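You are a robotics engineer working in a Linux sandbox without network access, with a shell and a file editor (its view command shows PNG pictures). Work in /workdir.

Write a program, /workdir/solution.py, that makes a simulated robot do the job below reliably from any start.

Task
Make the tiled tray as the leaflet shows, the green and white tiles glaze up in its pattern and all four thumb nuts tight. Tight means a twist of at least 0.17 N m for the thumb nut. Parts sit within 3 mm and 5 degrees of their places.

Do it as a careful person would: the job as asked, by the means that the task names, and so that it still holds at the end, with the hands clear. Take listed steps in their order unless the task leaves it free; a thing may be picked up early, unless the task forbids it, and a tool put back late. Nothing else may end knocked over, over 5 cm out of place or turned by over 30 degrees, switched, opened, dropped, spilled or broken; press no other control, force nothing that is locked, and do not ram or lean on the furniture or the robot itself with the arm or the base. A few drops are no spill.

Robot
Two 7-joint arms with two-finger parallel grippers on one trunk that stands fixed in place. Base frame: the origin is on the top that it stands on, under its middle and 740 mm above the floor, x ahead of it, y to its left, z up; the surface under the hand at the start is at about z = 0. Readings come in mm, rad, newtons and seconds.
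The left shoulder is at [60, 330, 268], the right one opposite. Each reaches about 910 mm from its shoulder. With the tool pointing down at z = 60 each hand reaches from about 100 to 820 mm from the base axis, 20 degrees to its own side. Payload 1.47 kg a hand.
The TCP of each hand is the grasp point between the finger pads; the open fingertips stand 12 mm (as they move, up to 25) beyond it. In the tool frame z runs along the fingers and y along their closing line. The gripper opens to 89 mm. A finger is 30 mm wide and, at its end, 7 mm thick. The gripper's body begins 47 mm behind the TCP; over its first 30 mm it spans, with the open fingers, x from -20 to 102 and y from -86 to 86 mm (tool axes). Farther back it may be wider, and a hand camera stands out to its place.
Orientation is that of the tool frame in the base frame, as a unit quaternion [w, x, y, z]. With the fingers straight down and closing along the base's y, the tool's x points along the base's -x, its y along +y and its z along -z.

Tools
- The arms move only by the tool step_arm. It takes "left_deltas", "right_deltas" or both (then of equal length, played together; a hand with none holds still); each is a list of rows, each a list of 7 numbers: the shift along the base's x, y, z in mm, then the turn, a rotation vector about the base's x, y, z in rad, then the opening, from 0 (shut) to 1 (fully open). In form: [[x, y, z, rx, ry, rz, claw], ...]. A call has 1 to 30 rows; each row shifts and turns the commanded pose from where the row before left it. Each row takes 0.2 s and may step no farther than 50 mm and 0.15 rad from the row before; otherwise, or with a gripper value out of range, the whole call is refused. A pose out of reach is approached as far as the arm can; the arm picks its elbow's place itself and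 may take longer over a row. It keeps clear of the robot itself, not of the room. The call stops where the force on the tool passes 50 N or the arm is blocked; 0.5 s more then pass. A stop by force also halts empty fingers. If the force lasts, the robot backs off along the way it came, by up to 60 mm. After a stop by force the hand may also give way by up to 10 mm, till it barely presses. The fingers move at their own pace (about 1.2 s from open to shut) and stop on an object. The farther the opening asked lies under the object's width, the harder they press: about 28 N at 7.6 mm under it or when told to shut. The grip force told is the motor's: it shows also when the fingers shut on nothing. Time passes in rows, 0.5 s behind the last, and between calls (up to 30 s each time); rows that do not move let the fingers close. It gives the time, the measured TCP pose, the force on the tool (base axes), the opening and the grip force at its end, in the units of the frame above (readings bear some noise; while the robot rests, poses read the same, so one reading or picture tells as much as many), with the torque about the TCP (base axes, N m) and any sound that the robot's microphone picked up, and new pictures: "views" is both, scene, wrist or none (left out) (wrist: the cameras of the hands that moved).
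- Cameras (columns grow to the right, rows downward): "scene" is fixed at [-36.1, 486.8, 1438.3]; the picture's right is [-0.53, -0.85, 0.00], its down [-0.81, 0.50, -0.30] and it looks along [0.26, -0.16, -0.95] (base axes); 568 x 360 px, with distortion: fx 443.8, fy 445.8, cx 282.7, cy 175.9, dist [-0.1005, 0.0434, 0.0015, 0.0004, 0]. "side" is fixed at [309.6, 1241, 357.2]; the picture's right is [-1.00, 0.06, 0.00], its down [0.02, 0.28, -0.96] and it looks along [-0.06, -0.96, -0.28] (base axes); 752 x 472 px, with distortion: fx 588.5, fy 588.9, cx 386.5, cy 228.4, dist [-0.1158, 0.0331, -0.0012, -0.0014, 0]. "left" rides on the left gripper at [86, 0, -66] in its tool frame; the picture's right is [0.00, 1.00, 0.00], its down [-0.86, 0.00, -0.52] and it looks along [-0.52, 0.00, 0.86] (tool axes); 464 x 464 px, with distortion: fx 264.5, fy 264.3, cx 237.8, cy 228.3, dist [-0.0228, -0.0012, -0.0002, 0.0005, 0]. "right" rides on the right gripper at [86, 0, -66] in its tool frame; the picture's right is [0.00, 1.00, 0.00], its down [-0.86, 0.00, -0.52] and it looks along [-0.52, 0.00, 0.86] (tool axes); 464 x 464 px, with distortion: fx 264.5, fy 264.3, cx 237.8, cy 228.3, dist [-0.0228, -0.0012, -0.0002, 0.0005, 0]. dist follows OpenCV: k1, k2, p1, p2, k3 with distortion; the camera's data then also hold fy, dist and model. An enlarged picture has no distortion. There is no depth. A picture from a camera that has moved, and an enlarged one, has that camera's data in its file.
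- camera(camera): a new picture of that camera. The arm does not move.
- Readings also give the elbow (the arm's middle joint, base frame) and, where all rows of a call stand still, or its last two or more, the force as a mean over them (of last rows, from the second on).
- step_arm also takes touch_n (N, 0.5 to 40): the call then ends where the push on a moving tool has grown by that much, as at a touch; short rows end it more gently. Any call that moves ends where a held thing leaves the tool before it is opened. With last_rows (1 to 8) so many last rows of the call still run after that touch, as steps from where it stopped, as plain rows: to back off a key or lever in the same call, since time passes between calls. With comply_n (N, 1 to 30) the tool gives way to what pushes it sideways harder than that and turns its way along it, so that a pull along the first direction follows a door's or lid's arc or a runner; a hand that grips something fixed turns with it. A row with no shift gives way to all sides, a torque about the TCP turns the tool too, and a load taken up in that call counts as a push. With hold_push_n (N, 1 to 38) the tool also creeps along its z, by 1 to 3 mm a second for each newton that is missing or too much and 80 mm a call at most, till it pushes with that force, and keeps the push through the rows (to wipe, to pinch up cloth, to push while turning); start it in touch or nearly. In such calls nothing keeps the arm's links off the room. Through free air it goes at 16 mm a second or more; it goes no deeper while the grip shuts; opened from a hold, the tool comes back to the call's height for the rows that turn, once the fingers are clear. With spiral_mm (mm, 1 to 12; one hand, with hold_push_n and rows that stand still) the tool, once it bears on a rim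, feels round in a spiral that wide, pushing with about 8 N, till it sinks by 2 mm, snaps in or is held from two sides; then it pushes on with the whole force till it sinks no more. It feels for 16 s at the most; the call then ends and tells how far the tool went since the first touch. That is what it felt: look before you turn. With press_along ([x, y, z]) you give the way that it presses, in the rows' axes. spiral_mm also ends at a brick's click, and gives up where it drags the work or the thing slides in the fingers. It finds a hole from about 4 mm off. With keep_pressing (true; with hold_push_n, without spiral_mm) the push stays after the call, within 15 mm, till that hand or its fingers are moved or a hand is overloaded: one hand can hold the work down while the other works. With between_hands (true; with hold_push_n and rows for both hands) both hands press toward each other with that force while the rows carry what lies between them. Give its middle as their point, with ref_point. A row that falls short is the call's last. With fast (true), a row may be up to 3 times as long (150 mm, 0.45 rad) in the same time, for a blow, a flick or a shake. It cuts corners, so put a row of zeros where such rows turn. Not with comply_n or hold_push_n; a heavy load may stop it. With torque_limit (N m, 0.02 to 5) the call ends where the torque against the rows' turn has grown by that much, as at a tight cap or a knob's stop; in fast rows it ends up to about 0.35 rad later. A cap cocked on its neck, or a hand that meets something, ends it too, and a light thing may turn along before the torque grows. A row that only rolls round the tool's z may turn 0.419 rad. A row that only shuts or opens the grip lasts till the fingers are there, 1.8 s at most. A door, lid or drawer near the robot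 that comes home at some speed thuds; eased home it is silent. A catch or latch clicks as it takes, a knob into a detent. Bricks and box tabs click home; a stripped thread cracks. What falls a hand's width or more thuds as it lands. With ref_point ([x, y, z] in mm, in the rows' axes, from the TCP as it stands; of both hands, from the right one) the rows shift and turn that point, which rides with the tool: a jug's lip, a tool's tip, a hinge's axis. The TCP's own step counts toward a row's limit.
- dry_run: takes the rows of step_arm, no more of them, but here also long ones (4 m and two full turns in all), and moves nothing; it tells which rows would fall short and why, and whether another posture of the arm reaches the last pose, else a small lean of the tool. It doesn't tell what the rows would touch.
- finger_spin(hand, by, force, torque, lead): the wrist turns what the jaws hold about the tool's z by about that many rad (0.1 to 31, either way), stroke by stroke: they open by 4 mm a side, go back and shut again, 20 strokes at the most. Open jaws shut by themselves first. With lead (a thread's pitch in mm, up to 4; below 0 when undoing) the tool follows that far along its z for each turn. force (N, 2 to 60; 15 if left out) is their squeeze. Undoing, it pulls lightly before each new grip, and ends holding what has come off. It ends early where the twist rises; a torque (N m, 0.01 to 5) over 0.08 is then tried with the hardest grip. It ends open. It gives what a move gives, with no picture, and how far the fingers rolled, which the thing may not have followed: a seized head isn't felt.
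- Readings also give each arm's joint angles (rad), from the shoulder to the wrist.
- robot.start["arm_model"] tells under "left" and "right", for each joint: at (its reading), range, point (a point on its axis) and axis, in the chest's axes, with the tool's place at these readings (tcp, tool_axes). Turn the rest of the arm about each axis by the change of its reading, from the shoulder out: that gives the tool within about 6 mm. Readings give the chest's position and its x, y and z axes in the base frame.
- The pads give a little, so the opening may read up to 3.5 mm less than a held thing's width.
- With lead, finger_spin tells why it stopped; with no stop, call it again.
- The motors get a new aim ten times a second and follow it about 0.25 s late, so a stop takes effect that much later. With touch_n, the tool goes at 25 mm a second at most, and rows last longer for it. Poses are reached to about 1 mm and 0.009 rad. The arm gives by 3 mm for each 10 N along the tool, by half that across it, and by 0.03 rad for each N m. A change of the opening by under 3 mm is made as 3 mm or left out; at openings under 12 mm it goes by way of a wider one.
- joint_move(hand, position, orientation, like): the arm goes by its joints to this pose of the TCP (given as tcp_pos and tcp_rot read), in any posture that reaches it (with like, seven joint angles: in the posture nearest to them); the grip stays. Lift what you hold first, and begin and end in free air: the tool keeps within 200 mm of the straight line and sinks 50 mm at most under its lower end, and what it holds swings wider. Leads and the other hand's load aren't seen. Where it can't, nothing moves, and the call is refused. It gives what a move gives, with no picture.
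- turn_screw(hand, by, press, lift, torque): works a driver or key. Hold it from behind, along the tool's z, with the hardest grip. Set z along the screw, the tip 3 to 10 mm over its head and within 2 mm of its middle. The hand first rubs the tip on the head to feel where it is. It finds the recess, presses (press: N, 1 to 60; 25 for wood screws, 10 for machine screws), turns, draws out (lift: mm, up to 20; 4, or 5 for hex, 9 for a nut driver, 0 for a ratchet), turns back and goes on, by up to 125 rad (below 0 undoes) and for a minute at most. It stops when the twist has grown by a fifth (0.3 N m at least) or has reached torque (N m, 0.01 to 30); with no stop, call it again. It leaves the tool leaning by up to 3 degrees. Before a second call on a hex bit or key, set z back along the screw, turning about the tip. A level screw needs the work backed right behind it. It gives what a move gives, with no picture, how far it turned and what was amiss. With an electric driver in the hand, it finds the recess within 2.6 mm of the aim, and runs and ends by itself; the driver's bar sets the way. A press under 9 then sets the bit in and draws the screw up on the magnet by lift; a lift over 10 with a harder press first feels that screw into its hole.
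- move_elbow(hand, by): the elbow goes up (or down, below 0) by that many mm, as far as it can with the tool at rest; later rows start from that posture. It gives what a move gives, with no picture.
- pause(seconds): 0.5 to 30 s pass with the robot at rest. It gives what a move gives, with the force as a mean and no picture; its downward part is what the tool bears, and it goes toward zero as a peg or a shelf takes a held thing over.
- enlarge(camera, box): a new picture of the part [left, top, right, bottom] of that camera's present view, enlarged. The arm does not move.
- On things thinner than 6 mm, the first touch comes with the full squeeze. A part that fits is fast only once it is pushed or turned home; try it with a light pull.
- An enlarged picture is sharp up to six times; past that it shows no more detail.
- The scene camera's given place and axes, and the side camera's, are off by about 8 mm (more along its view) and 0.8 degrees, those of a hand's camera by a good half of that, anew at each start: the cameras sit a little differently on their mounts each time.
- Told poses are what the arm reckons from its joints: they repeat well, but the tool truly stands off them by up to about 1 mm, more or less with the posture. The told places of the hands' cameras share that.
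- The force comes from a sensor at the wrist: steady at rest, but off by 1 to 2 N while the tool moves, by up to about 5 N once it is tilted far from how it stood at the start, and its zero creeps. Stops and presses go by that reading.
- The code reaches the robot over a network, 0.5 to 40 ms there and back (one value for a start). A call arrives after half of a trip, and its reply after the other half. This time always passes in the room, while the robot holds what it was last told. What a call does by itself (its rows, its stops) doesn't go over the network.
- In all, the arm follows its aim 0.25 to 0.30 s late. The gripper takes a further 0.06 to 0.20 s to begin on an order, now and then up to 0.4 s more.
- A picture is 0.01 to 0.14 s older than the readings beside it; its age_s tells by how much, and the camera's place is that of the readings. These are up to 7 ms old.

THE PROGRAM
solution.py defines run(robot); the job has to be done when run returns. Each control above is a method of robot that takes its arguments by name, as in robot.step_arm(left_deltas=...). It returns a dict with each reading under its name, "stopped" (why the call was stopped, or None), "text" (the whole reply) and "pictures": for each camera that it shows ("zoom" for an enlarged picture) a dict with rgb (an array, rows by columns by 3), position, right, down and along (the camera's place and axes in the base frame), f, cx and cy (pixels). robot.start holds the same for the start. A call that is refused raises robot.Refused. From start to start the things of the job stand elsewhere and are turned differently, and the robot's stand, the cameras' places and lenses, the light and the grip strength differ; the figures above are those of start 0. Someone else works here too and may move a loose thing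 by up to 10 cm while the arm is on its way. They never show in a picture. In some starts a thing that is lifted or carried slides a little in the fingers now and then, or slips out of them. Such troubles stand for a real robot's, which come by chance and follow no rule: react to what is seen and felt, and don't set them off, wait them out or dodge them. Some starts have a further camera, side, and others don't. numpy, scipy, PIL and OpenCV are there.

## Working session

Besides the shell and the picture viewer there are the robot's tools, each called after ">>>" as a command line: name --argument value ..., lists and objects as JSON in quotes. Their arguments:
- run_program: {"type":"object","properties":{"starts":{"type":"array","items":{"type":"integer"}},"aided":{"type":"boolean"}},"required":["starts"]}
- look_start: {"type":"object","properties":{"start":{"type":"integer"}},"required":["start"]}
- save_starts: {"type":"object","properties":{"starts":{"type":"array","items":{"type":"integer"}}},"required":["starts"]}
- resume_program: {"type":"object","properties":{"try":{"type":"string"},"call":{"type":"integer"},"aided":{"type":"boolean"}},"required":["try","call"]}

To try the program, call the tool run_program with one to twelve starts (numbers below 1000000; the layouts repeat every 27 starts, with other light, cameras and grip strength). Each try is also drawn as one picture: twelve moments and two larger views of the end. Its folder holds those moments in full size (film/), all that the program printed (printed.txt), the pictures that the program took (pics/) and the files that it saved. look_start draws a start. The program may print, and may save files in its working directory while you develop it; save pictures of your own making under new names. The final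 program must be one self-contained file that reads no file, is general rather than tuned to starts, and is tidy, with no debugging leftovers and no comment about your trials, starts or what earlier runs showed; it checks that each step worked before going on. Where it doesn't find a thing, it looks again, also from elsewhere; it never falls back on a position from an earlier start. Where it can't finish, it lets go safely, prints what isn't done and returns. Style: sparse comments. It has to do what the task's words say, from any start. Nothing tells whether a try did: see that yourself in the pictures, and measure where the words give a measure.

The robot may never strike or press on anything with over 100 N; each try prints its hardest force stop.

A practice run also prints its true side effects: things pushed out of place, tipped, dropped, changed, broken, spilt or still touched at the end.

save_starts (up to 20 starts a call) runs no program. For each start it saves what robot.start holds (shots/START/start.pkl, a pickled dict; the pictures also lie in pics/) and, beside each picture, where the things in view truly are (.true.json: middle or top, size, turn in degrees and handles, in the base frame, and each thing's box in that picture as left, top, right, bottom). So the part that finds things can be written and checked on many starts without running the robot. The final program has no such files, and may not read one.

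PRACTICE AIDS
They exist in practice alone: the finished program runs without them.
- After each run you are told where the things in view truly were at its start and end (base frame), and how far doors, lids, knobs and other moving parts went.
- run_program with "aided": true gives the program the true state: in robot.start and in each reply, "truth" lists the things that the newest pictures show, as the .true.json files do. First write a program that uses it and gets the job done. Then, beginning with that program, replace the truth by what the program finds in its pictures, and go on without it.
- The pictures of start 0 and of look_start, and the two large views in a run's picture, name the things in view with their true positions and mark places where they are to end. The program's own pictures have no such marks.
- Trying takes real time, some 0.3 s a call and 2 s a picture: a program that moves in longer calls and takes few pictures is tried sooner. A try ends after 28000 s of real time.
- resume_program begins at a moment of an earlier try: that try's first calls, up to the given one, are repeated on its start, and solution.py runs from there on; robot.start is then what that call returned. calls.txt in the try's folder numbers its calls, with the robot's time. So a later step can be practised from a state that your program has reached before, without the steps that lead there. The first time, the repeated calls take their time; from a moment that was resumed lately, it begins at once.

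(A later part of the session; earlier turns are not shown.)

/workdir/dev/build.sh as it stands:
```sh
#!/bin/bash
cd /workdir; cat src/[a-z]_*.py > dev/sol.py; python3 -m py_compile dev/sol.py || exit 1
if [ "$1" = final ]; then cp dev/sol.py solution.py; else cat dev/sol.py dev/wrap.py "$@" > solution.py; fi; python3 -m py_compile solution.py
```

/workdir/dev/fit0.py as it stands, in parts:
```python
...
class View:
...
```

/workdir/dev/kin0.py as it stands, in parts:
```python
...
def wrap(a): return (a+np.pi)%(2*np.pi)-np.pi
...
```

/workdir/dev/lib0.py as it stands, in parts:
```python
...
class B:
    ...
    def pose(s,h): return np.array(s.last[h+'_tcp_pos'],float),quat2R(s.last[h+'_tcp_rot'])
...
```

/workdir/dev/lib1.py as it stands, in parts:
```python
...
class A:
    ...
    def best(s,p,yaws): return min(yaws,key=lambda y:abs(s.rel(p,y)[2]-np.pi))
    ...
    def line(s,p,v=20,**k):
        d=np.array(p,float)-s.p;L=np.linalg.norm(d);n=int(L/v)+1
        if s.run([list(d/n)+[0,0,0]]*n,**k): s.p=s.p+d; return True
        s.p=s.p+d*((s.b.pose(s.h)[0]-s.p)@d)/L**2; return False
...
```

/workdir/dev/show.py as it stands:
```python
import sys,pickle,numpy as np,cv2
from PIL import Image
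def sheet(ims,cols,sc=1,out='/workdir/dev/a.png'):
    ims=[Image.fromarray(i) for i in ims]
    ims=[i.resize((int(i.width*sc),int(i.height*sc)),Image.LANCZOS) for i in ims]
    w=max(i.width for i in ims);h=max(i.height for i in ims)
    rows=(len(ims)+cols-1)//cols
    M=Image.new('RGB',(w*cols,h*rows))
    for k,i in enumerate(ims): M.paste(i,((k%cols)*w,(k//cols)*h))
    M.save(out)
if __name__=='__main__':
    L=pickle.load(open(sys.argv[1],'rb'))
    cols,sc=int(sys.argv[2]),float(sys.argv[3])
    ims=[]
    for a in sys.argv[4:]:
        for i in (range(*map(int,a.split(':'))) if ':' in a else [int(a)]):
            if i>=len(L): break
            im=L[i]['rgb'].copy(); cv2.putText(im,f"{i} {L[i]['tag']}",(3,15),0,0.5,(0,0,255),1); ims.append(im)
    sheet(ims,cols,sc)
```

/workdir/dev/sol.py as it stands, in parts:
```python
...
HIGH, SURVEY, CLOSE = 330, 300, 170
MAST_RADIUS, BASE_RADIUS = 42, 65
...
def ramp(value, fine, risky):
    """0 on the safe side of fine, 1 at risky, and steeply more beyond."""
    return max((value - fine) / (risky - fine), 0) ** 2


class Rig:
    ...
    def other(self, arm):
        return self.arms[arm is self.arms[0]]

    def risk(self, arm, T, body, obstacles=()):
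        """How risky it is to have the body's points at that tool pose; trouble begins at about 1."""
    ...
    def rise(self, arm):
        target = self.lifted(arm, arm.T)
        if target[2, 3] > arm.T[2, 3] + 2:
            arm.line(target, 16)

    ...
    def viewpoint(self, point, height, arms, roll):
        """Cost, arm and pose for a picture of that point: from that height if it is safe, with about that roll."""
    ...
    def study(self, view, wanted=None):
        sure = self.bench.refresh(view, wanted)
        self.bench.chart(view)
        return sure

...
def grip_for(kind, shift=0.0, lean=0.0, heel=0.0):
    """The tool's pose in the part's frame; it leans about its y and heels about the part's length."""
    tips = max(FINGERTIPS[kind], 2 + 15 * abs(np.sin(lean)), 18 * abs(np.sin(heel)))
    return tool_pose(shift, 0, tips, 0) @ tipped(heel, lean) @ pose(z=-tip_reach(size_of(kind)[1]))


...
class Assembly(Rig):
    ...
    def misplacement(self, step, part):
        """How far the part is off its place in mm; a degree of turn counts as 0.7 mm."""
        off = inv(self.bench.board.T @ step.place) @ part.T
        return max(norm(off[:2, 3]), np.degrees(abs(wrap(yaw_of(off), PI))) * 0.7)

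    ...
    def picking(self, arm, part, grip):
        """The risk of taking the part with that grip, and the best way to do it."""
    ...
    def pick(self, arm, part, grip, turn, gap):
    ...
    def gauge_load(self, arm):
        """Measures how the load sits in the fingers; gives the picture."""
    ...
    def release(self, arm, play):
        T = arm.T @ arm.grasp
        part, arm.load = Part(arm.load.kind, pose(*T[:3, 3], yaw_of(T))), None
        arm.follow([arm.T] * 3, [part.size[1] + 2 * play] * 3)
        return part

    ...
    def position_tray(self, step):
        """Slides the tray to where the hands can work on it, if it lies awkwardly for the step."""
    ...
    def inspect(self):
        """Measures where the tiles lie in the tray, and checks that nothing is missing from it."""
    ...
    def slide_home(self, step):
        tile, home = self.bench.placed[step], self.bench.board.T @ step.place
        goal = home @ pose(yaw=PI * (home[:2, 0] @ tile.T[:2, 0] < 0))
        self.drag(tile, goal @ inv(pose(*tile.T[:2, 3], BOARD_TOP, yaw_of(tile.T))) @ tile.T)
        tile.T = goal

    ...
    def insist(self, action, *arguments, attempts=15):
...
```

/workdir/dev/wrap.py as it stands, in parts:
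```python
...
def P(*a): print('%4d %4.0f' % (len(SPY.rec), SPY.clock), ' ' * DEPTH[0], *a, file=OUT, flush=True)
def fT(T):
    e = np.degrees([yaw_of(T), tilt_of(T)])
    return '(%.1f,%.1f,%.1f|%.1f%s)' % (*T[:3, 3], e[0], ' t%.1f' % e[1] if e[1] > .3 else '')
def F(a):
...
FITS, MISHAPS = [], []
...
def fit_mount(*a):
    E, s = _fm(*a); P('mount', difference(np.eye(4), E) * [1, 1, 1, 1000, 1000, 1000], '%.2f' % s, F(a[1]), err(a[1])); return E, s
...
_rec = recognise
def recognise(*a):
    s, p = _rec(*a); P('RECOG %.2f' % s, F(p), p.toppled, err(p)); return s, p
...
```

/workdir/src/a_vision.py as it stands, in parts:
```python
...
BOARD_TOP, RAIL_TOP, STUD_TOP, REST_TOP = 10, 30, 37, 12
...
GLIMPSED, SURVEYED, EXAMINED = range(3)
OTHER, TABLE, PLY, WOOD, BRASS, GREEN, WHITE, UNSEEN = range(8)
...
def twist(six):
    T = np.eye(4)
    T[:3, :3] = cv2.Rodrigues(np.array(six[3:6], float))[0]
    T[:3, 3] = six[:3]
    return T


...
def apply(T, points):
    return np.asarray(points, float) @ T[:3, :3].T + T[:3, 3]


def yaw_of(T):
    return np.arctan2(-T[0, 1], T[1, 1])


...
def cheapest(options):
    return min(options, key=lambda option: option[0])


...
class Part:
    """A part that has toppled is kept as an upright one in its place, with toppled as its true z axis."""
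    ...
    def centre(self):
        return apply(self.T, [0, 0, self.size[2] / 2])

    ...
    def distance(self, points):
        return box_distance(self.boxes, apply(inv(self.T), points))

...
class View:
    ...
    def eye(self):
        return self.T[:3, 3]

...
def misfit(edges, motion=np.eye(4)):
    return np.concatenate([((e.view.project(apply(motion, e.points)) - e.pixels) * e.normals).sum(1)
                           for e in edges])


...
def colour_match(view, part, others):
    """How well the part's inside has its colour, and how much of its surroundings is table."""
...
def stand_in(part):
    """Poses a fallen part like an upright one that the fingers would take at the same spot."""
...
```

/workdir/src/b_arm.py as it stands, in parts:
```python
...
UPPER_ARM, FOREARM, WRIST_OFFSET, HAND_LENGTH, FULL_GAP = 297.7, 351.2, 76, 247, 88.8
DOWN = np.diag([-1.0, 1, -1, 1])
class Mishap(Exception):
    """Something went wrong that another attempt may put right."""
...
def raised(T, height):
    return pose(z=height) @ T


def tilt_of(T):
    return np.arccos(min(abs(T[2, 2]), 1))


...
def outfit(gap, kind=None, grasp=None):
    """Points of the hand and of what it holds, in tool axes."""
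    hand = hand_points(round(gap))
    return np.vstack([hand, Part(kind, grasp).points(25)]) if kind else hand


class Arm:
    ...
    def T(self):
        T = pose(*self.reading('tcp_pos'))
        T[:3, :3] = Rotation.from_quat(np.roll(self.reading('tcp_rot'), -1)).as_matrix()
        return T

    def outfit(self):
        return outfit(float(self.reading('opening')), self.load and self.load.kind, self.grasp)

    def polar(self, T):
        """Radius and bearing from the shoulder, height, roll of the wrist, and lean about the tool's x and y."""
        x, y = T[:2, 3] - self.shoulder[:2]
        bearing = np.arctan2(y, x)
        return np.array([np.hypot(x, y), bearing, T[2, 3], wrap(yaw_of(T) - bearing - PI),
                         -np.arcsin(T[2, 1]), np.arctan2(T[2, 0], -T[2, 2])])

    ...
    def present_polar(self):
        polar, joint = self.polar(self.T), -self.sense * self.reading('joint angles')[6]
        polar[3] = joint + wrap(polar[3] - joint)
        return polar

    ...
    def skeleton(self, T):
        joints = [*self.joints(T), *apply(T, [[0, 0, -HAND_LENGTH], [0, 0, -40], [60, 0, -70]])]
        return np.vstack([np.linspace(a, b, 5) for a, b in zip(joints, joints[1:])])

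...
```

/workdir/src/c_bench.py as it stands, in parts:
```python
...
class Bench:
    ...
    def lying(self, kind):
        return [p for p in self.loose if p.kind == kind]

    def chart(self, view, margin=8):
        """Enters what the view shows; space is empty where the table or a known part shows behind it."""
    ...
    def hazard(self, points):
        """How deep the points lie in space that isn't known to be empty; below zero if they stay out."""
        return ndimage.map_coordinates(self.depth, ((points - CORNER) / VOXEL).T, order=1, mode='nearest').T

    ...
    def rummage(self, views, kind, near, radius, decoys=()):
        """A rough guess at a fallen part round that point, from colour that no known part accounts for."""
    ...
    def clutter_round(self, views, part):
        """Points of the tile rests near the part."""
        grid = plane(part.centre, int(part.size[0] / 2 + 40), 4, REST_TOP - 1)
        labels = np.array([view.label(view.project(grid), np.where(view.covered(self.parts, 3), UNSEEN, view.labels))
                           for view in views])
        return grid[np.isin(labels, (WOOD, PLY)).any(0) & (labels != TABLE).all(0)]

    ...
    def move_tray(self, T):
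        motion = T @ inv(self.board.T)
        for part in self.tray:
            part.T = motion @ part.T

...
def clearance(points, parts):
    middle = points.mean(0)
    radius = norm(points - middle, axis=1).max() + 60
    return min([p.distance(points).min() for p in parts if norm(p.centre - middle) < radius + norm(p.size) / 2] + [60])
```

```bash
cd /workdir && W=120 dev/lg 024_57 770 870 "unwind\|rummage\|free_hands\| go " | head -48; for f in runs/024_*/out.txt; do grep gauge_load $f | sed 's/.*gauge_load \(.\).*grasp(\([^|]*\)|\([-0-9.]*\).*/\1,\2,\3/' | python3 -c "
import sys,numpy as np
r=[l.strip().split(',') for l in sys.stdin]
print('$f'[14:16],*[a+str(np.round(np.median([[float(x) for x in q[2:]] for q in r if q[0]==a],0)[[0,2]],1)) for a in 'LR'],end=' ; ')"; done
```

```text
773 touch (442.4,233.8,62.5|6.3 t0.9) -2 -> 6.07 F[0.2 0.4 0.9] dev[-0.1 -0.1 -0.6] open22.1
777 start_thread R (442.4,233.8,62.5|6.3 t0.9) -> False F[0. 0.2 0. ] open22.1
780 gauge_load R -> ['0.98/0.66/0.98'] grasp(-1.3,3.5,-32.8|0.0 t0.8) 
780 track -> True ['0.70/0.15/2.00'] b(342.4,337.4,0.0|96.3) 
786 touch (442.2,233.2,62.7|6.3 t0.8) -2 -> 5.47 F[-0.1 0.3 0.7] dev[0.6 0.2 0.1] open22.1
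790 start_thread R (442.2,233.2,62.7|6.3 t0.8) -> False F[ 0.2 0.3 -0.2] open22.1
793 gauge_load R -> ['1.00/0.66/0.98'] grasp(-1.3,3.5,-32.7|0.0 t0.9) 
793 track -> True ['0.69/0.15/2.00'] b(342.3,337.6,0.0|96.3) 
799 touch (442.1,234.4,62.7|6.3 t0.9) -2 -> 5.59 F[0.2 0.5 1. ] dev[ 0.4 0. -4. ] open22.1
803 start_thread R (442.1,234.4,62.7|6.3 t0.9) -> False F[-0.2 0.1 -0.2] open22.1
806 gauge_load R -> ['0.99/0.66/0.97'] grasp(-1.4,3.5,-32.7|0.0 t0.7) 
806 track -> True ['0.74/0.15/2.00'] b(342.3,337.4,0.0|96.3) 
812 touch (443.2,232.9,62.6|6.3 t0.7) -2 -> 5.57 F[-0.1 0.4 1.1] dev[-0.3 0.4 5.6] open22.1
816 start_thread R (443.2,232.9,62.6|6.3 t0.7) -> False F[-0.3 0.3 -0.2] open22.1
819 gauge_load R -> ['0.99/0.66/0.98'] grasp(-1.5,3.5,-32.6|-0.0 t0.5) 
819 track -> True ['0.73/0.15/2.00'] b(342.3,337.6,0.0|96.3) 
825 touch (441.3,232.9,62.6|6.3 t0.5) -2 -> 5.63 F[0.3 0.1 0.8] dev[-0. 0.1 -2.1] open22.1
829 start_thread R (441.3,232.9,62.6|6.3 t0.5) -> False F[ 0.1 0.2 -0.2] open22.1
830 set_aside R
831 gauge_load R -> ['1.00/0.66/0.96'] grasp(-1.5,3.5,-32.6|0.0 t0.5) 
834 touch (376.1,129.7,32.6|-111.4 t0.5) 6 -> -1.03 F[0.1 0.3 0.7] dev[0.1 0.5 0. ] open22.1
842 track -> True ['0.92/0.46/0.10'] b(342.7,333.0,0.0|96.4) 
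844 track -> True ['0.96/0.43/0.10'] b(342.9,333.1,0.0|96.4) 
844 put_in S11
844 pick R tn(374.3,124.6,0.0|-112.2) (0.0,0.0,31.4|-0.0) 0.00 40.00
852 touch (379.7,130.1,31.4|-109.0) 0 -> 0.24 F[0.2 0.1 0.4] dev[-0.8 0.3 4.5] open40.8
856 gauge_load R -> ['0.95/0.65/1.04'] grasp(-1.2,3.5,-33.0|0.0 t1.3) 
856 track -> False ['0.29/0.12/0.92'] b(342.9,333.1,0.0|96.4) 
856 relocate_tray
862 track 20 -> True ['0.97/0.50/0.24'] b(342.1,333.7,0.0|96.5) 
867 gauge_load R -> ['1.00/0.67/0.97'] grasp(-0.8,3.5,-33.4|0.0 t1.5) 
867 track 3 -> False ['0.27/0.13/3.00'] b(342.1,333.7,0.0|96.5) 
867 MISHAP the tray is not where it was last seen
867 set_aside R
868 gauge_load R -> ['1.00/0.67/0.96'] grasp(-0.6,3.5,-33.5|0.0 t1.7) 
41 L[0.2 0.2] R[0.2 0. ] ; 54 L[0. 0.] R[-0.6  0. ] ; 56 L[-0.9  0.2] R[0.1 0. ] ; 57 L[ 0.2 -0.1] R[3.4 0. ] ; 59 L[0.9 0. ] R[-3.1  0. ] ; 61 L[-0.8  0.1] R[0.1 0.2] ; 63 L[-0.4 -0.2] R[0.4 0. ] ; 64 L[-0.4 -0.3] R[-0.7 -0. ] ; 70 L[0.2 0. ] R[ 0.1 -0.1] ; 72 L[0.  0.1] R[-0.4  0. ] ; 77 L[ 1.1 -0.2] R[1.1 0. ] ; 79 L[-0.6 -0.2] R[-0.4  0. ] ; 
```

```bash
cd /workdir && cat > /tmp/e4.py <<'E'
import sys; sys.path.insert(0,'/workdir/dev'); from ed import Ed
Ed('a').r('''def fit_mount(views, board):
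    """Finds how a hand camera truly sits on its mount, from several views of the board."""''','''def fit_mount(views, board, play):
    """Finds how a hand camera truly sits on its mount, from views of the board, whose place has that much play."""'''
).r("0.012, 0.012, 0.012, 30, 30, 0.2]","0.012, 0.012, 0.012, play, play, 0.2]"
).r('''    support = min(np.sum(e.found & (abs(misfit([e], board.T @ undo)) < 1.0)) / max(len(e.found), 30) for e in edges)
    return twist(x), support''','''    close = [e.found & (abs(misfit([e], board.T @ undo)) < 1.7 * e.view.focal[0] / e.view.eye[2]) for e in edges]
    return twist(x), min(good.sum() / max(len(good), 30) for good in close)''').w()
d=Ed('d')
d.r("HIGH, SURVEY, CLOSE = 330, 300, 170","HIGH, SURVEY, CLOSE, LOW = 330, 300, 170, 105")
d.d('calibrate','''
    def calibrate(self, arm):
        board, views = Part('board', self.bench.board.T), []
        side = np.copysign(1, arm.present_polar()[3])
        for height, roll in ((SURVEY, 1.9), (SURVEY, 0), (SURVEY, -1.9), (LOW, -1.4), (LOW, 1.4)):
            views.append(self.look_at(board.centre, height, [arm], side * roll))
            self.bench.chart(views[-1])
        error, support = fit_mount(views, board, 0.05 if self.other(arm).calibrated else 30)
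        if support < 0.55:
            raise Mishap(f'the {arm.name} camera could not be calibrated')
        arm.error, arm.calibrated = error, True
        self.bench.move_tray(board.T)
        for view in views:
            self.study(view)
''')
d.r('''    def look_at(self''','''    def strain(self, arm, point, height):
        """How hard it is for the arm to look at the point from three sides."""
        return 0.3 * (arm is not self.aim[0]) + sum(self.viewpoint(point, height, [arm], roll)[0] for roll in SIDES)

    def look_at(self''')
d.r("HOPELESS = 7\n","HOPELESS = 7\nSIDES = (-1.8, 0, 1.8)\n")
d.r("key=lambda arm: arm is not self.aim[0]):","key=lambda arm: self.strain(arm, self.bench.board.centre, SURVEY)):")
d.d('examine','''
    def examine(self, guess):
        """Looks from three sides at what may be a fallen part, and enters it as it truly lies; False if it is none."""
        bench, height = self.bench, guess.centre[2] + 95 + guess.size[0] / 4
        arm = min(self.arms, key=lambda arm: self.strain(arm, guess.centre, height))
        views = [self.look_at(guess.centre, height, [arm], roll) for roll in SIDES]
        bench.loose = [p for p in bench.loose if p is not guess]
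        _, guess = bench.rummage(views, guess.kind, guess.centre, int(guess.size[0] / 2 + 50))
        agreement, part = recognise(views, guess, bench.parts)
        if agreement < 0.68 or clearance(part.centre[None], bench.tray + bench.lying(part.kind)) < part.size[2] / 2 - 4:
            return False
        bench.level(part)
        stand_in(part)
        if part.toppled is None:
            bench.settle(part)
        bench.loose.append(part)
        part.trust, part.clutter = EXAMINED, bench.clutter_round(views, part)
        return True
''')
d.r("                + 0.5 * ramp(self.bench.hazard(elbow[None])[0], -20, 100) + ramp(wrist[2], 135, 85))",
    "                + 0.5 * ramp(self.bench.hazard(skeleton[4:8] + flank).max(), -110, 130) + ramp(wrist[2], 135, 85))")
d.r("        elbow, wrist, flange = skeleton[[4, 9, 14]]\n","        wrist, flange = skeleton[[9, 14]]\n")
d.r("        bearing, roll = arm.polar(T)[[1, 3]]\n","        bearing, roll = arm.polar(T)[[1, 3]]\n        flank = apply(pose(yaw=bearing), [0, arm.outward * FOREARM_BOW, 0])\n")
d.r("-np.sign(arm.shoulder[1]) * bearing","-arm.outward * bearing").r("MAST_RADIUS, BASE_RADIUS = 42, 65","MAST_RADIUS, BASE_RADIUS, FOREARM_BOW = 42, 65, 110")
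d.r("outward, roll = np.sign(other.shoulder[1]), np.clip","outward, roll = other.outward, np.clip")
d.w()
Ed('b').r("self.sense = np.sign(model['axis'][0][2])","self.sense, self.outward = np.sign(model['axis'][0][2]), np.sign(self.shoulder[1])").r("[0, -np.copysign(70, self.shoulder[1]), 0]","[0, -70 * self.outward, 0]").w()
Ed('c').r('''    def settle(self, part):''','''    def level(self, part):
        """A tile's slope is hard to see, but it can't have one if its middle is down on what lies under it."""
        floors = [p.T[2, 3] + p.size[2] for p in self.parts if p.distance(np.r_[part.centre[:2], p.centre[2]]) < 0]
        floors += [REST_TOP for rest in self.rests if rest.distance(part.centre) < 10]
        if part.is_tile and tilt_of(part.T) < 0.17 and abs(part.T[2, 3] - max(floors, default=0)) < 2:
            part.T = pose(*part.centre[:2], max(floors, default=0), yaw_of(part.T))

    def settle(self, part):''').w()
e=Ed('e')
e.r('''                    self.position_tray(step)
''','''                    if self.worst_tile()[0] > 2.5:
                        self.true_up()
                    self.position_tray(step)
''')
e.d('true_up','''
    def worst_tile(self):
        return best([(0, None)] + [(self.misplacement(step, p), step) for step, p in self.bench.placed.items() if p.is_tile])

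    def true_up(self):
        for allowed in (1.4, 1.6, 1.8, 2.0, 2.2, 2.4):
            self.inspect()
            error, step = self.worst_tile()
            if error < allowed:
                return
            self.slide_home(step)
        raise Mishap(f'a {step.kind} does not slide to its place')
''').w()
Ed('/workdir/dev/wrap.py').r("s, p = _rec(*a); P(","s, p = _rec(*a); EXAMS.append(len(SPY.rec)); P(").r("FITS, MISHAPS = [], []","FITS, MISHAPS, EXAMS = [], [], []"
).r("pickle.dump((SPY.start, SPY.rec, SPY.snaps), open('rec.pkl', 'wb'))","squeeze(); pickle.dump((SPY.start, SPY.rec, SPY.snaps), open('rec.pkl', 'wb'))"
).r("_run = run\n","""def squeeze():
    for n, k, r in SPY.rec:
        for p in (r.get('pictures') or {}).values() if isinstance(r, dict) else ():
            p['rgb'] = cv2.imencode('.jpg', np.asarray(p['rgb']), [cv2.IMWRITE_JPEG_QUALITY, 94, cv2.IMWRITE_JPEG_SAMPLING_FACTOR, cv2.IMWRITE_JPEG_SAMPLING_FACTOR_444])[1].tobytes()
_run = run
""").w()
Ed('/workdir/dev/tv.py').r("    v=View(r['pictures'][s['name']],","    pic=dict(r['pictures'][s['name']]); pic['rgb']=cv2.imdecode(np.frombuffer(pic['rgb'],np.uint8),1)\n    v=View(pic,").w()
E
python3 /tmp/e4.py; cat > dev/cal.py <<'E'
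def _run(robot):
    job = Assembly(robot); job.insist(job.survey, attempts=4)
    for arm in job.arms:
        _, way = cheapest(job.picking(arm, p, grip_for(p.kind)) for p in job.bench.loose if p.material != BRASS)
        job.pick(*way); job.gauge_load(arm); print(F(arm), fT(DOWN @ arm.grasp @ way[2] @ DOWN), end=' ')
        arm.line(raised(arm.taken_at, 1), 10); job.bench.loose.append(job.release(arm, 8)); job.rise(arm)
    print(F(job.bench.board))
E
dev/build.sh dev/cal.py && cd dev && (timeout 400 python3 fake.py 5 & timeout 400 python3 fake.py 3; wait); python3 -c "import cv2; print(cv2.IMWRITE_JPEG_SAMPLING_FACTOR_444)"; ./lg f_5 0 36 | grep -E "go |mount|calib" | cut -c1-82; cd ..; grep -h "confirm.*False" runs/024_*/out.txt | grep -v " [gw]t(" | sed "s/.*confirm view \(..\).*\['\([0-9.]*\)\/\([0-9.]*\).*/\1 \2 \3/" | sort | awk '$2<0.5' | tr '\n' ';'
```

```text
5 L (-0.5,0.0,0.2|0.0) R (0.2,0.0,0.2|-0.0 t0.4) b(253.0,342.9,0.0|10.1)
sim 78 real 10 cpu 10 placed 0 tight 0 
3 L (-2.8,0.0,0.7|0.0) R (0.3,0.0,0.3|-0.0 t0.4) b(363.0,329.0,0.0|6.1)
sim 103 real 12 cpu 13 placed 0 tight 0 
1118481
5 go L (315.6,345.6,300.0|-135.0) r256 roll0.7 rows17 risk 0.04 max 0.41 q35 [0. 0
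8 calibrate L
8 go L (283.4,415.9,300.0|-112.5) r239 roll0.8 rows3 risk 0.05 max 0.05 q35 [0. 0.
10 go L (332.0,343.2,300.0|-180.0) r272 roll-0.0 rows9 risk 0.03 max 0.04 q35 [0. 
12 go L (283.4,270.5,300.0|112.5) r231 roll-0.9 rows9 risk 0.10 max 0.10 q35 [0. 0
12 go R (384.9,-229.5,330.0|-88.3) r340 roll1.3 rows11 risk 0.30 max 0.30 q35 [0. 
15 go L (276.6,333.5,105.0|157.5) r216 roll-0.4 rows9 risk 0.48 max 0.48 q35 [0. 0
17 go L (271.1,361.0,105.0|-135.0) r213 roll0.6 rows9 risk 0.62 max 0.62 q35 [0. 0
19 mount [-0. -0.2 0.8 0.3 0.3 -0.8] 1.00 b(253.0,342.9,0.0|10.0) err[-0. -0.1]0.0
20 calibrate R
20 go R (172.9,132.6,300.0|69.2) r476 roll3.0 rows20 risk 1.41 max 1.41 q35 [0. 0.
20 go L (340.7,522.0,330.0|-109.0) r340 roll0.6 rows7 risk 0.04 max 0.65 q35 [0. 0
23 go R (315.2,204.4,300.0|114.2) r592 roll-2.3 rows40 risk 0.12 max 0.70 q35 [0. 
26 go R (315.2,204.4,300.0|114.2) r592 roll-2.3 rows1 risk 0.12 max 0.12 q35 [0. 0
28 go R (276.5,334.0,105.0|159.2) r698 roll-1.6 rows9 risk 0.40 max 0.40 q35 [0. 0
28 go L (271.4,596.3,330.0|-91.8) r340 roll0.6 rows3 risk 0.03 max 0.04 q35 [0. 0.
31 go R (259.5,336.7,105.0|-43.3) r696 roll1.1 rows20 risk 1.49 max 1.49 q35 [0. 0
33 mount [ 0. -0.1 0.7 0.6 0.1 -1.7] 1.00 b(253.0,342.9,0.0|10.1) err[-0. -0.1]0.1
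34 go R (448.0,-136.4,300.0|-110.8) r433 roll0.7 rows18 risk 0.19 max 0.58 q35 [0.
34 go L (340.7,522.0,330.0|-109.0) r340 roll0.6 rows3 risk 0.04 max 0.04 q35 [0. 0
lr 0.07 0.94;lr 0.14 0.54;lr 0.15 0.70;lr 0.15 0.93;lr 0.37 0.56;lr 0.38 0.82;lr 0.47 0.71;tn 0.00 0.00;tn 0.00 0.00;tn 0.00 0.00;tn 0.00 0.00;tn 0.00 0.00;tn 0.00 0.00;tn 0.00 0.00;tn 0.00 0.00;tn 0.00 0.00;
```

```bash
cd /workdir && grep "confirm.*False" runs/02[0124]_*/out.txt | grep " [ls]r(" | sed "s/runs.\(.*\)_start\(.*\).out.txt: *\([0-9]*\) .*confirm view \(..\).*\['\([0-9.]*\)\/\([0-9.]*\).*/\1_\2:\3 \4 \5/" | tr '\n' ';'; cat > /tmp/e5.py <<'E'
import sys; sys.path.insert(0,'/workdir/dev'); from ed import Ed
Ed('d').r('''                options.append((self.risk(arm, T, outfit(FULL_GAP)) + dislike + unwanted + ramp(slant, 0.45, 0.8), arm, T))''','''                risk = self.risk(arm, T, outfit(FULL_GAP))
                options.append((risk + 0.6 * risk ** 2 + dislike + unwanted + ramp(slant, 0.45, 0.8), arm, T))''').w()
Ed('e').r('''            if not buried and (part.is_tile or max(colour_match(view, part, bench.parts)[0] for view in views) < 0.5):
''','''            glints = part.material == BRASS and max(colour_match(view, part, bench.parts)[0] for view in views) > 0.5
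            if not buried and not glints:
''').w()
E
python3 /tmp/e5.py; dev/build.sh dev/cal.py
```

```text
022_53:241 lr 0.59;024_57:274 lr 0.50;024_57:354 lr 0.50;024_57:557 lr 0.50;024_59:374 lr 0.38;024_59:818 lr 0.50;024_77:676 lr 0.14;024_77:708 lr 0.37;024_77:710 lr 0.51;024_77:715 lr 0.47;024_77:780 lr 0.15;024_77:782 lr 0.15;024_77:786 lr 0.07;
```

>>> run_program --starts '[57,59,77,32]'

```text
start 57: the program ran to its end; ended at 148 s after 85 calls; force stops 0; side effects: none; picture: runs/025_start57/film.png
truly, at the start (base frame, mm): tray board middle [363.0, 329.0, 19.0], turned -174.0 degrees; long rail middle [89.0, 123.0, 10.0], turned -84.0 degrees; short rail middle [197.0, 67.0, 10.0], turned -94.0 degrees; long rail middle [249.0, 12.0, 10.0], turned -95.0 degrees; short rail middle [356.0, 78.0, 10.0], turned -87.0 degrees; white tile middle [456.0, 616.0, 17.0], turned 5.0 degrees; white tile middle [161.0, 586.0, 17.0], turned -13.0 degrees; green tile middle [124.0, 426.0, 17.0], turned -13.0 degrees; green tile middle [142.0, 506.0, 17.0], turned -13.0 degrees; green tile middle [463.0, 534.0, 17.0], turned 5.0 degrees; green tile middle [448.0, 697.0, 17.0], turned 5.0 degrees; thumb nut middle [147.0, 234.0, 8.0], turned 89.0 degrees; thumb nut middle [424.0, 139.0, 8.0], turned 166.0 degrees; thumb nut middle [557.0, -44.0, 8.0], turned 38.0 degrees; thumb nut middle [448.0, 6.0, 8.0], turned -76.0 degrees; tile rest middle [456.0, 616.0, 6.0], turned -85.0 degrees
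truly, at the end (base frame, mm): tray board middle [363.0, 329.0, 19.0], turned -174.0 degrees; long rail middle [89.0, 123.0, 10.0], turned -84.0 degrees; short rail middle [197.0, 67.0, 10.0], turned -94.0 degrees; long rail middle [249.0, 12.0, 10.0], turned -95.0 degrees; short rail middle [356.0, 78.0, 10.0], turned -87.0 degrees; white tile middle [456.0, 616.0, 17.0], turned 5.0 degrees; white tile middle [161.0, 586.0, 17.0], turned -13.0 degrees; green tile middle [124.0, 426.0, 17.0], turned -13.0 degrees; green tile middle [142.0, 506.0, 17.0], turned -13.0 degrees; green tile middle [463.0, 534.0, 17.0], turned 5.0 degrees; green tile middle [448.0, 697.0, 17.0], turned 5.0 degrees; thumb nut middle [147.0, 234.0, 8.0], turned 89.0 degrees; thumb nut middle [424.0, 139.0, 8.0], turned 166.0 degrees; thumb nut middle [557.0, -44.0, 8.0], turned 38.0 degrees; thumb nut middle [448.0, 6.0, 8.0], turned -76.0 degrees; leaflet middle [623.0, 277.0, 133.0], turned -91.0 degrees
L (-0.3,-0.2,0.3|-0.1) R (-1.0,0.4,-0.2|-0.2 t0.3) b(363.7,328.8,0.0|5.4)
sim 148 real 153 cpu 15 placed 0 tight 0

start 59: the program ran to its end; ended at 110 s after 71 calls; force stops 0; side effects: none; picture: runs/025_start59/film.png
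truly, at the start (base frame, mm): tray board middle [253.0, 343.0, 19.0], turned 10.0 degrees; long rail middle [85.0, 187.0, 10.0], turned -178.0 degrees; short rail middle [192.0, -101.0, 10.0], turned 78.0 degrees; long rail middle [437.0, -157.0, 10.0], turned -100.0 degrees; short rail middle [99.0, 39.0, 10.0], turned 93.0 degrees; white tile middle [339.0, 619.0, 17.0], turned -12.0 degrees; white tile middle [33.0, 666.0, 17.0], turned 27.0 degrees; green tile middle [108.0, 520.0, 17.0], turned 27.0 degrees; green tile middle [70.0, 593.0, 17.0], turned 27.0 degrees; green tile middle [321.0, 539.0, 17.0], turned -12.0 degrees; green tile middle [356.0, 699.0, 17.0], turned -12.0 degrees; thumb nut middle [396.0, 121.0, 8.0], turned 111.0 degrees; thumb nut middle [364.0, -122.0, 8.0], turned 116.0 degrees; thumb nut middle [221.0, 121.0, 8.0], turned -148.0 degrees; thumb nut middle [282.0, 41.0, 8.0], turned -162.0 degrees; tile rest middle [70.0, 593.0, 6.0], turned -63.0 degrees
truly, at the end (base frame, mm): tray board middle [253.0, 343.0, 19.0], turned 10.0 degrees; long rail middle [85.0, 187.0, 10.0], turned -178.0 degrees; short rail middle [192.0, -101.0, 10.0], turned 78.0 degrees; long rail middle [436.0, -157.0, 10.0], turned -100.0 degrees; short rail middle [99.0, 39.0, 10.0], turned 93.0 degrees; white tile middle [339.0, 619.0, 17.0], turned -12.0 degrees; white tile middle [33.0, 666.0, 17.0], turned 27.0 degrees; green tile middle [108.0, 520.0, 17.0], turned 27.0 degrees; green tile middle [70.0, 593.0, 17.0], turned 27.0 degrees; green tile middle [321.0, 539.0, 17.0], turned -12.0 degrees; green tile middle [356.0, 699.0, 17.0], turned -12.0 degrees; thumb nut middle [396.0, 121.0, 8.0], turned 111.0 degrees; thumb nut middle [364.0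, -122.0, 8.0], turned 116.0 degrees; thumb nut middle [221.0, 121.0, 8.0], turned -148.0 degrees; thumb nut middle [282.0, 41.0, 8.0], turned -162.0 degrees; tile rest middle [70.0, 593.0, 6.0], turned -63.0 degrees
L (1.0,0.2,-0.0|-0.6) R (2.1,-0.3,0.4|0.3) b(253.4,343.3,0.0|10.4)
sim 110 real 121 cpu 13 placed 0 tight 0

start 77: the program ran to its end; ended at 118 s after 67 calls; force stops 0; side effects: none; picture: runs/025_start77/film.png
truly, at the start (base frame, mm): tray board middle [284.0, 308.0, 19.0], turned 158.0 degrees; long rail middle [169.0, 11.0, 10.0], turned 84.0 degrees; short rail middle [351.0, -38.0, 10.0], turned -82.0 degrees; long rail middle [268.0, -36.0, 10.0], turned -84.0 degrees; short rail middle [586.0, -52.0, 10.0], turned 58.0 degrees; white tile middle [449.0, 578.0, 17.0], turned 7.0 degrees; white tile middle [133.0, 660.0, 17.0], turned 36.0 degrees; green tile middle [230.0, 528.0, 17.0], turned 36.0 degrees; green tile middle [182.0, 594.0, 17.0], turned 36.0 degrees; green tile middle [458.0, 497.0, 17.0], turned 7.0 degrees; green tile middle [439.0, 660.0, 17.0], turned 7.0 degrees; thumb nut middle [429.0, -23.0, 8.0], turned -153.0 degrees; thumb nut middle [465.0, -193.0, 8.0], turned -88.0 degrees; thumb nut middle [233.0, 131.0, 8.0], turned -66.0 degrees; thumb nut middle [286.0, 143.0, 8.0], turned 57.0 degrees; tile rest middle [449.0, 578.0, 6.0], turned -83.0 degrees
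truly, at the end (base frame, mm): tray board middle [284.0, 308.0, 19.0], turned 158.0 degrees; long rail middle [169.0, 12.0, 10.0], turned 84.0 degrees; short rail middle [351.0, -38.0, 10.0], turned -82.0 degrees; long rail middle [267.0, -35.0, 10.0], turned -84.0 degrees; short rail middle [586.0, -52.0, 10.0], turned 58.0 degrees; white tile middle [449.0, 578.0, 17.0], turned 7.0 degrees; white tile middle [133.0, 660.0, 17.0], turned 36.0 degrees; green tile middle [230.0, 528.0, 17.0], turned 36.0 degrees; green tile middle [182.0, 594.0, 17.0], turned 36.0 degrees; green tile middle [458.0, 497.0, 17.0], turned 7.0 degrees; green tile middle [439.0, 660.0, 17.0], turned 7.0 degrees; thumb nut middle [429.0, -23.0, 8.0], turned -153.0 degrees; thumb nut middle [465.0, -193.0, 8.0], turned -88.0 degrees; thumb nut middle [233.0, 131.0, 8.0], turned -66.0 degrees; thumb nut middle [286.0, 143.0, 8.0], turned 57.0 degrees; tile rest middle [182.0, 594.0, 6.0], turned -54.0 degrees
L (0.5,-0.1,-0.6|-0.1) R (-0.8,1.0,0.1|0.1) b(283.3,308.7,0.0|-21.7)
sim 118 real 124 cpu 10 placed 0 tight 0

start 32: the program ran to its end; ended at 148 s after 85 calls; force stops 0; side effects: none; picture: runs/025_start32/film.png
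truly, at the start (base frame, mm): tray board middle [253.0, 343.0, 19.0], turned 10.0 degrees; long rail middle [85.0, 187.0, 10.0], turned -178.0 degrees; short rail middle [192.0, -101.0, 10.0], turned 78.0 degrees; long rail middle [437.0, -157.0, 10.0], turned -100.0 degrees; short rail middle [99.0, 39.0, 10.0], turned 93.0 degrees; white tile middle [339.0, 619.0, 17.0], turned -12.0 degrees; white tile middle [33.0, 666.0, 17.0], turned 27.0 degrees; green tile middle [108.0, 520.0, 17.0], turned 27.0 degrees; green tile middle [70.0, 593.0, 17.0], turned 27.0 degrees; green tile middle [321.0, 539.0, 17.0], turned -12.0 degrees; green tile middle [356.0, 699.0, 17.0], turned -12.0 degrees; thumb nut middle [396.0, 121.0, 8.0], turned 111.0 degrees; thumb nut middle [364.0, -122.0, 8.0], turned 116.0 degrees; thumb nut middle [221.0, 121.0, 8.0], turned -148.0 degrees; thumb nut middle [282.0, 41.0, 8.0], turned -162.0 degrees; tile rest middle [70.0, 593.0, 6.0], turned -63.0 degrees
truly, at the end (base frame, mm): tray board middle [253.0, 343.0, 19.0], turned 10.0 degrees; long rail middle [85.0, 187.0, 10.0], turned -178.0 degrees; short rail middle [192.0, -101.0, 10.0], turned 78.0 degrees; long rail middle [436.0, -156.0, 10.0], turned -99.0 degrees; short rail middle [99.0, 39.0, 10.0], turned 93.0 degrees; white tile middle [339.0, 619.0, 17.0], turned -12.0 degrees; white tile middle [33.0, 666.0, 17.0], turned 27.0 degrees; green tile middle [108.0, 520.0, 17.0], turned 27.0 degrees; green tile middle [70.0, 593.0, 17.0], turned 27.0 degrees; green tile middle [322.0, 539.0, 17.0], turned -13.0 degrees; green tile middle [356.0, 699.0, 17.0], turned -12.0 degrees; thumb nut middle [396.0, 121.0, 8.0], turned 111.0 degrees; thumb nut middle [364.0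, -122.0, 8.0], turned 116.0 degrees; thumb nut middle [221.0, 121.0, 8.0], turned -148.0 degrees; thumb nut middle [282.0, 41.0, 8.0], turned -162.0 degrees; tile rest middle [339.0, 619.0, 6.0], turned -102.0 degrees
L (1.0,0.1,0.1|-0.3 t0.3) R (1.7,0.6,0.5|0.6) b(253.4,343.0,0.0|10.9)
sim 148 real 153 cpu 13 placed 0 tight 0
```

```bash
cd /workdir && cat dev/inject.py; grep -h -A3 "left the tool" runs/02[24]_*/out.txt | grep forget | sed 's/.*forget //' | cut -c1-2 | sort | uniq -c; for f in runs/02[24]_*/out.txt; do echo -n "$(grep -c 'MISHAP.*slipped' $f)/$(grep -c ' pick ' $f) "; done
```

```text
DEV.update(skip_tighten=True, cap=45, seed=1)
INJ = dict(rng=None, rows=None, done=set())
_pick2 = Assembly.pick
def pick2(j, arm, part, *a):
    INJ['rng'] = rng = INJ['rng'] or np.random.default_rng(int(abs(SPY.r.start['left_joint angles'][0]) * 1e3) + DEV.get('seed', 0))
    INJ['rows'] = None
    if len(j.bench.placed) not in INJ['done']:
        INJ['done'].add(len(j.bench.placed)); INJ['rows'] = int(3 + rng.exponential(9))
    return _pick2(j, arm, part, *a)
Assembly.pick = pick2
_follow = Arm.follow
def follow(arm, poses, gaps=None, **o):
    n = INJ['rows']
    if arm.load and n is not None:
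        if n < len(poses) or o:
            INJ['rows'] = None; rng = INJ['rng']
            if n and not o: _follow(arm, poses[:n], gaps and gaps[:n])
            if not arm.load.is_tile and rng.random() < .6 and clearance(arm.T[None, :3, 3] * [1, 1, 0], JOB.bench.tray) > 30:
                rot = [0, rng.uniform(.3, .7), 0] if arm.load.material == BRASS else [rng.choice([-.6, .6]), 0, 0]
                T = raised(arm.T, 5); _follow(arm, [T @ twist([0, 0, 0, *np.array(rot) * k / 6]) for k in range(1, 7)])
            g = arm.gap; _follow(arm, [arm.T], [arm.load.size[1] + 22]); _follow(arm, [raised(arm.T, 12), raised(arm.T, 25)]); _follow(arm, [arm.T], [g])
            P('INJECT', arm.load.kind, fT(arm.T)); raise Mishap('X')
        INJ['rows'] -= len(poses)
    return _follow(arm, poses, gaps, **o)
Arm.follow = follow
     10 gt
      4 lr
      3 sr
      5 tn
      2 wt
1/20 1/19 1/10 3/20 0/23 1/22 0/20 1/21 1/21 1/26 2/26 0/16 1/20 0/20 0/17 0/24 5/25 2/20 0/20 3/26 2/24 0/17 5/28 0/21 
```

```bash
cd /workdir && rm -rf keep/src_026; cp -r src keep/src_026; sed -i 's/seed=1/seed=2/' dev/inject.py; dev/build.sh dev/inject.py; ls -la runs/025_start57 | grep rec
```

```text
-rw-r--r--  1 agent agent 5064645 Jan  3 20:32 rec.pkl
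```

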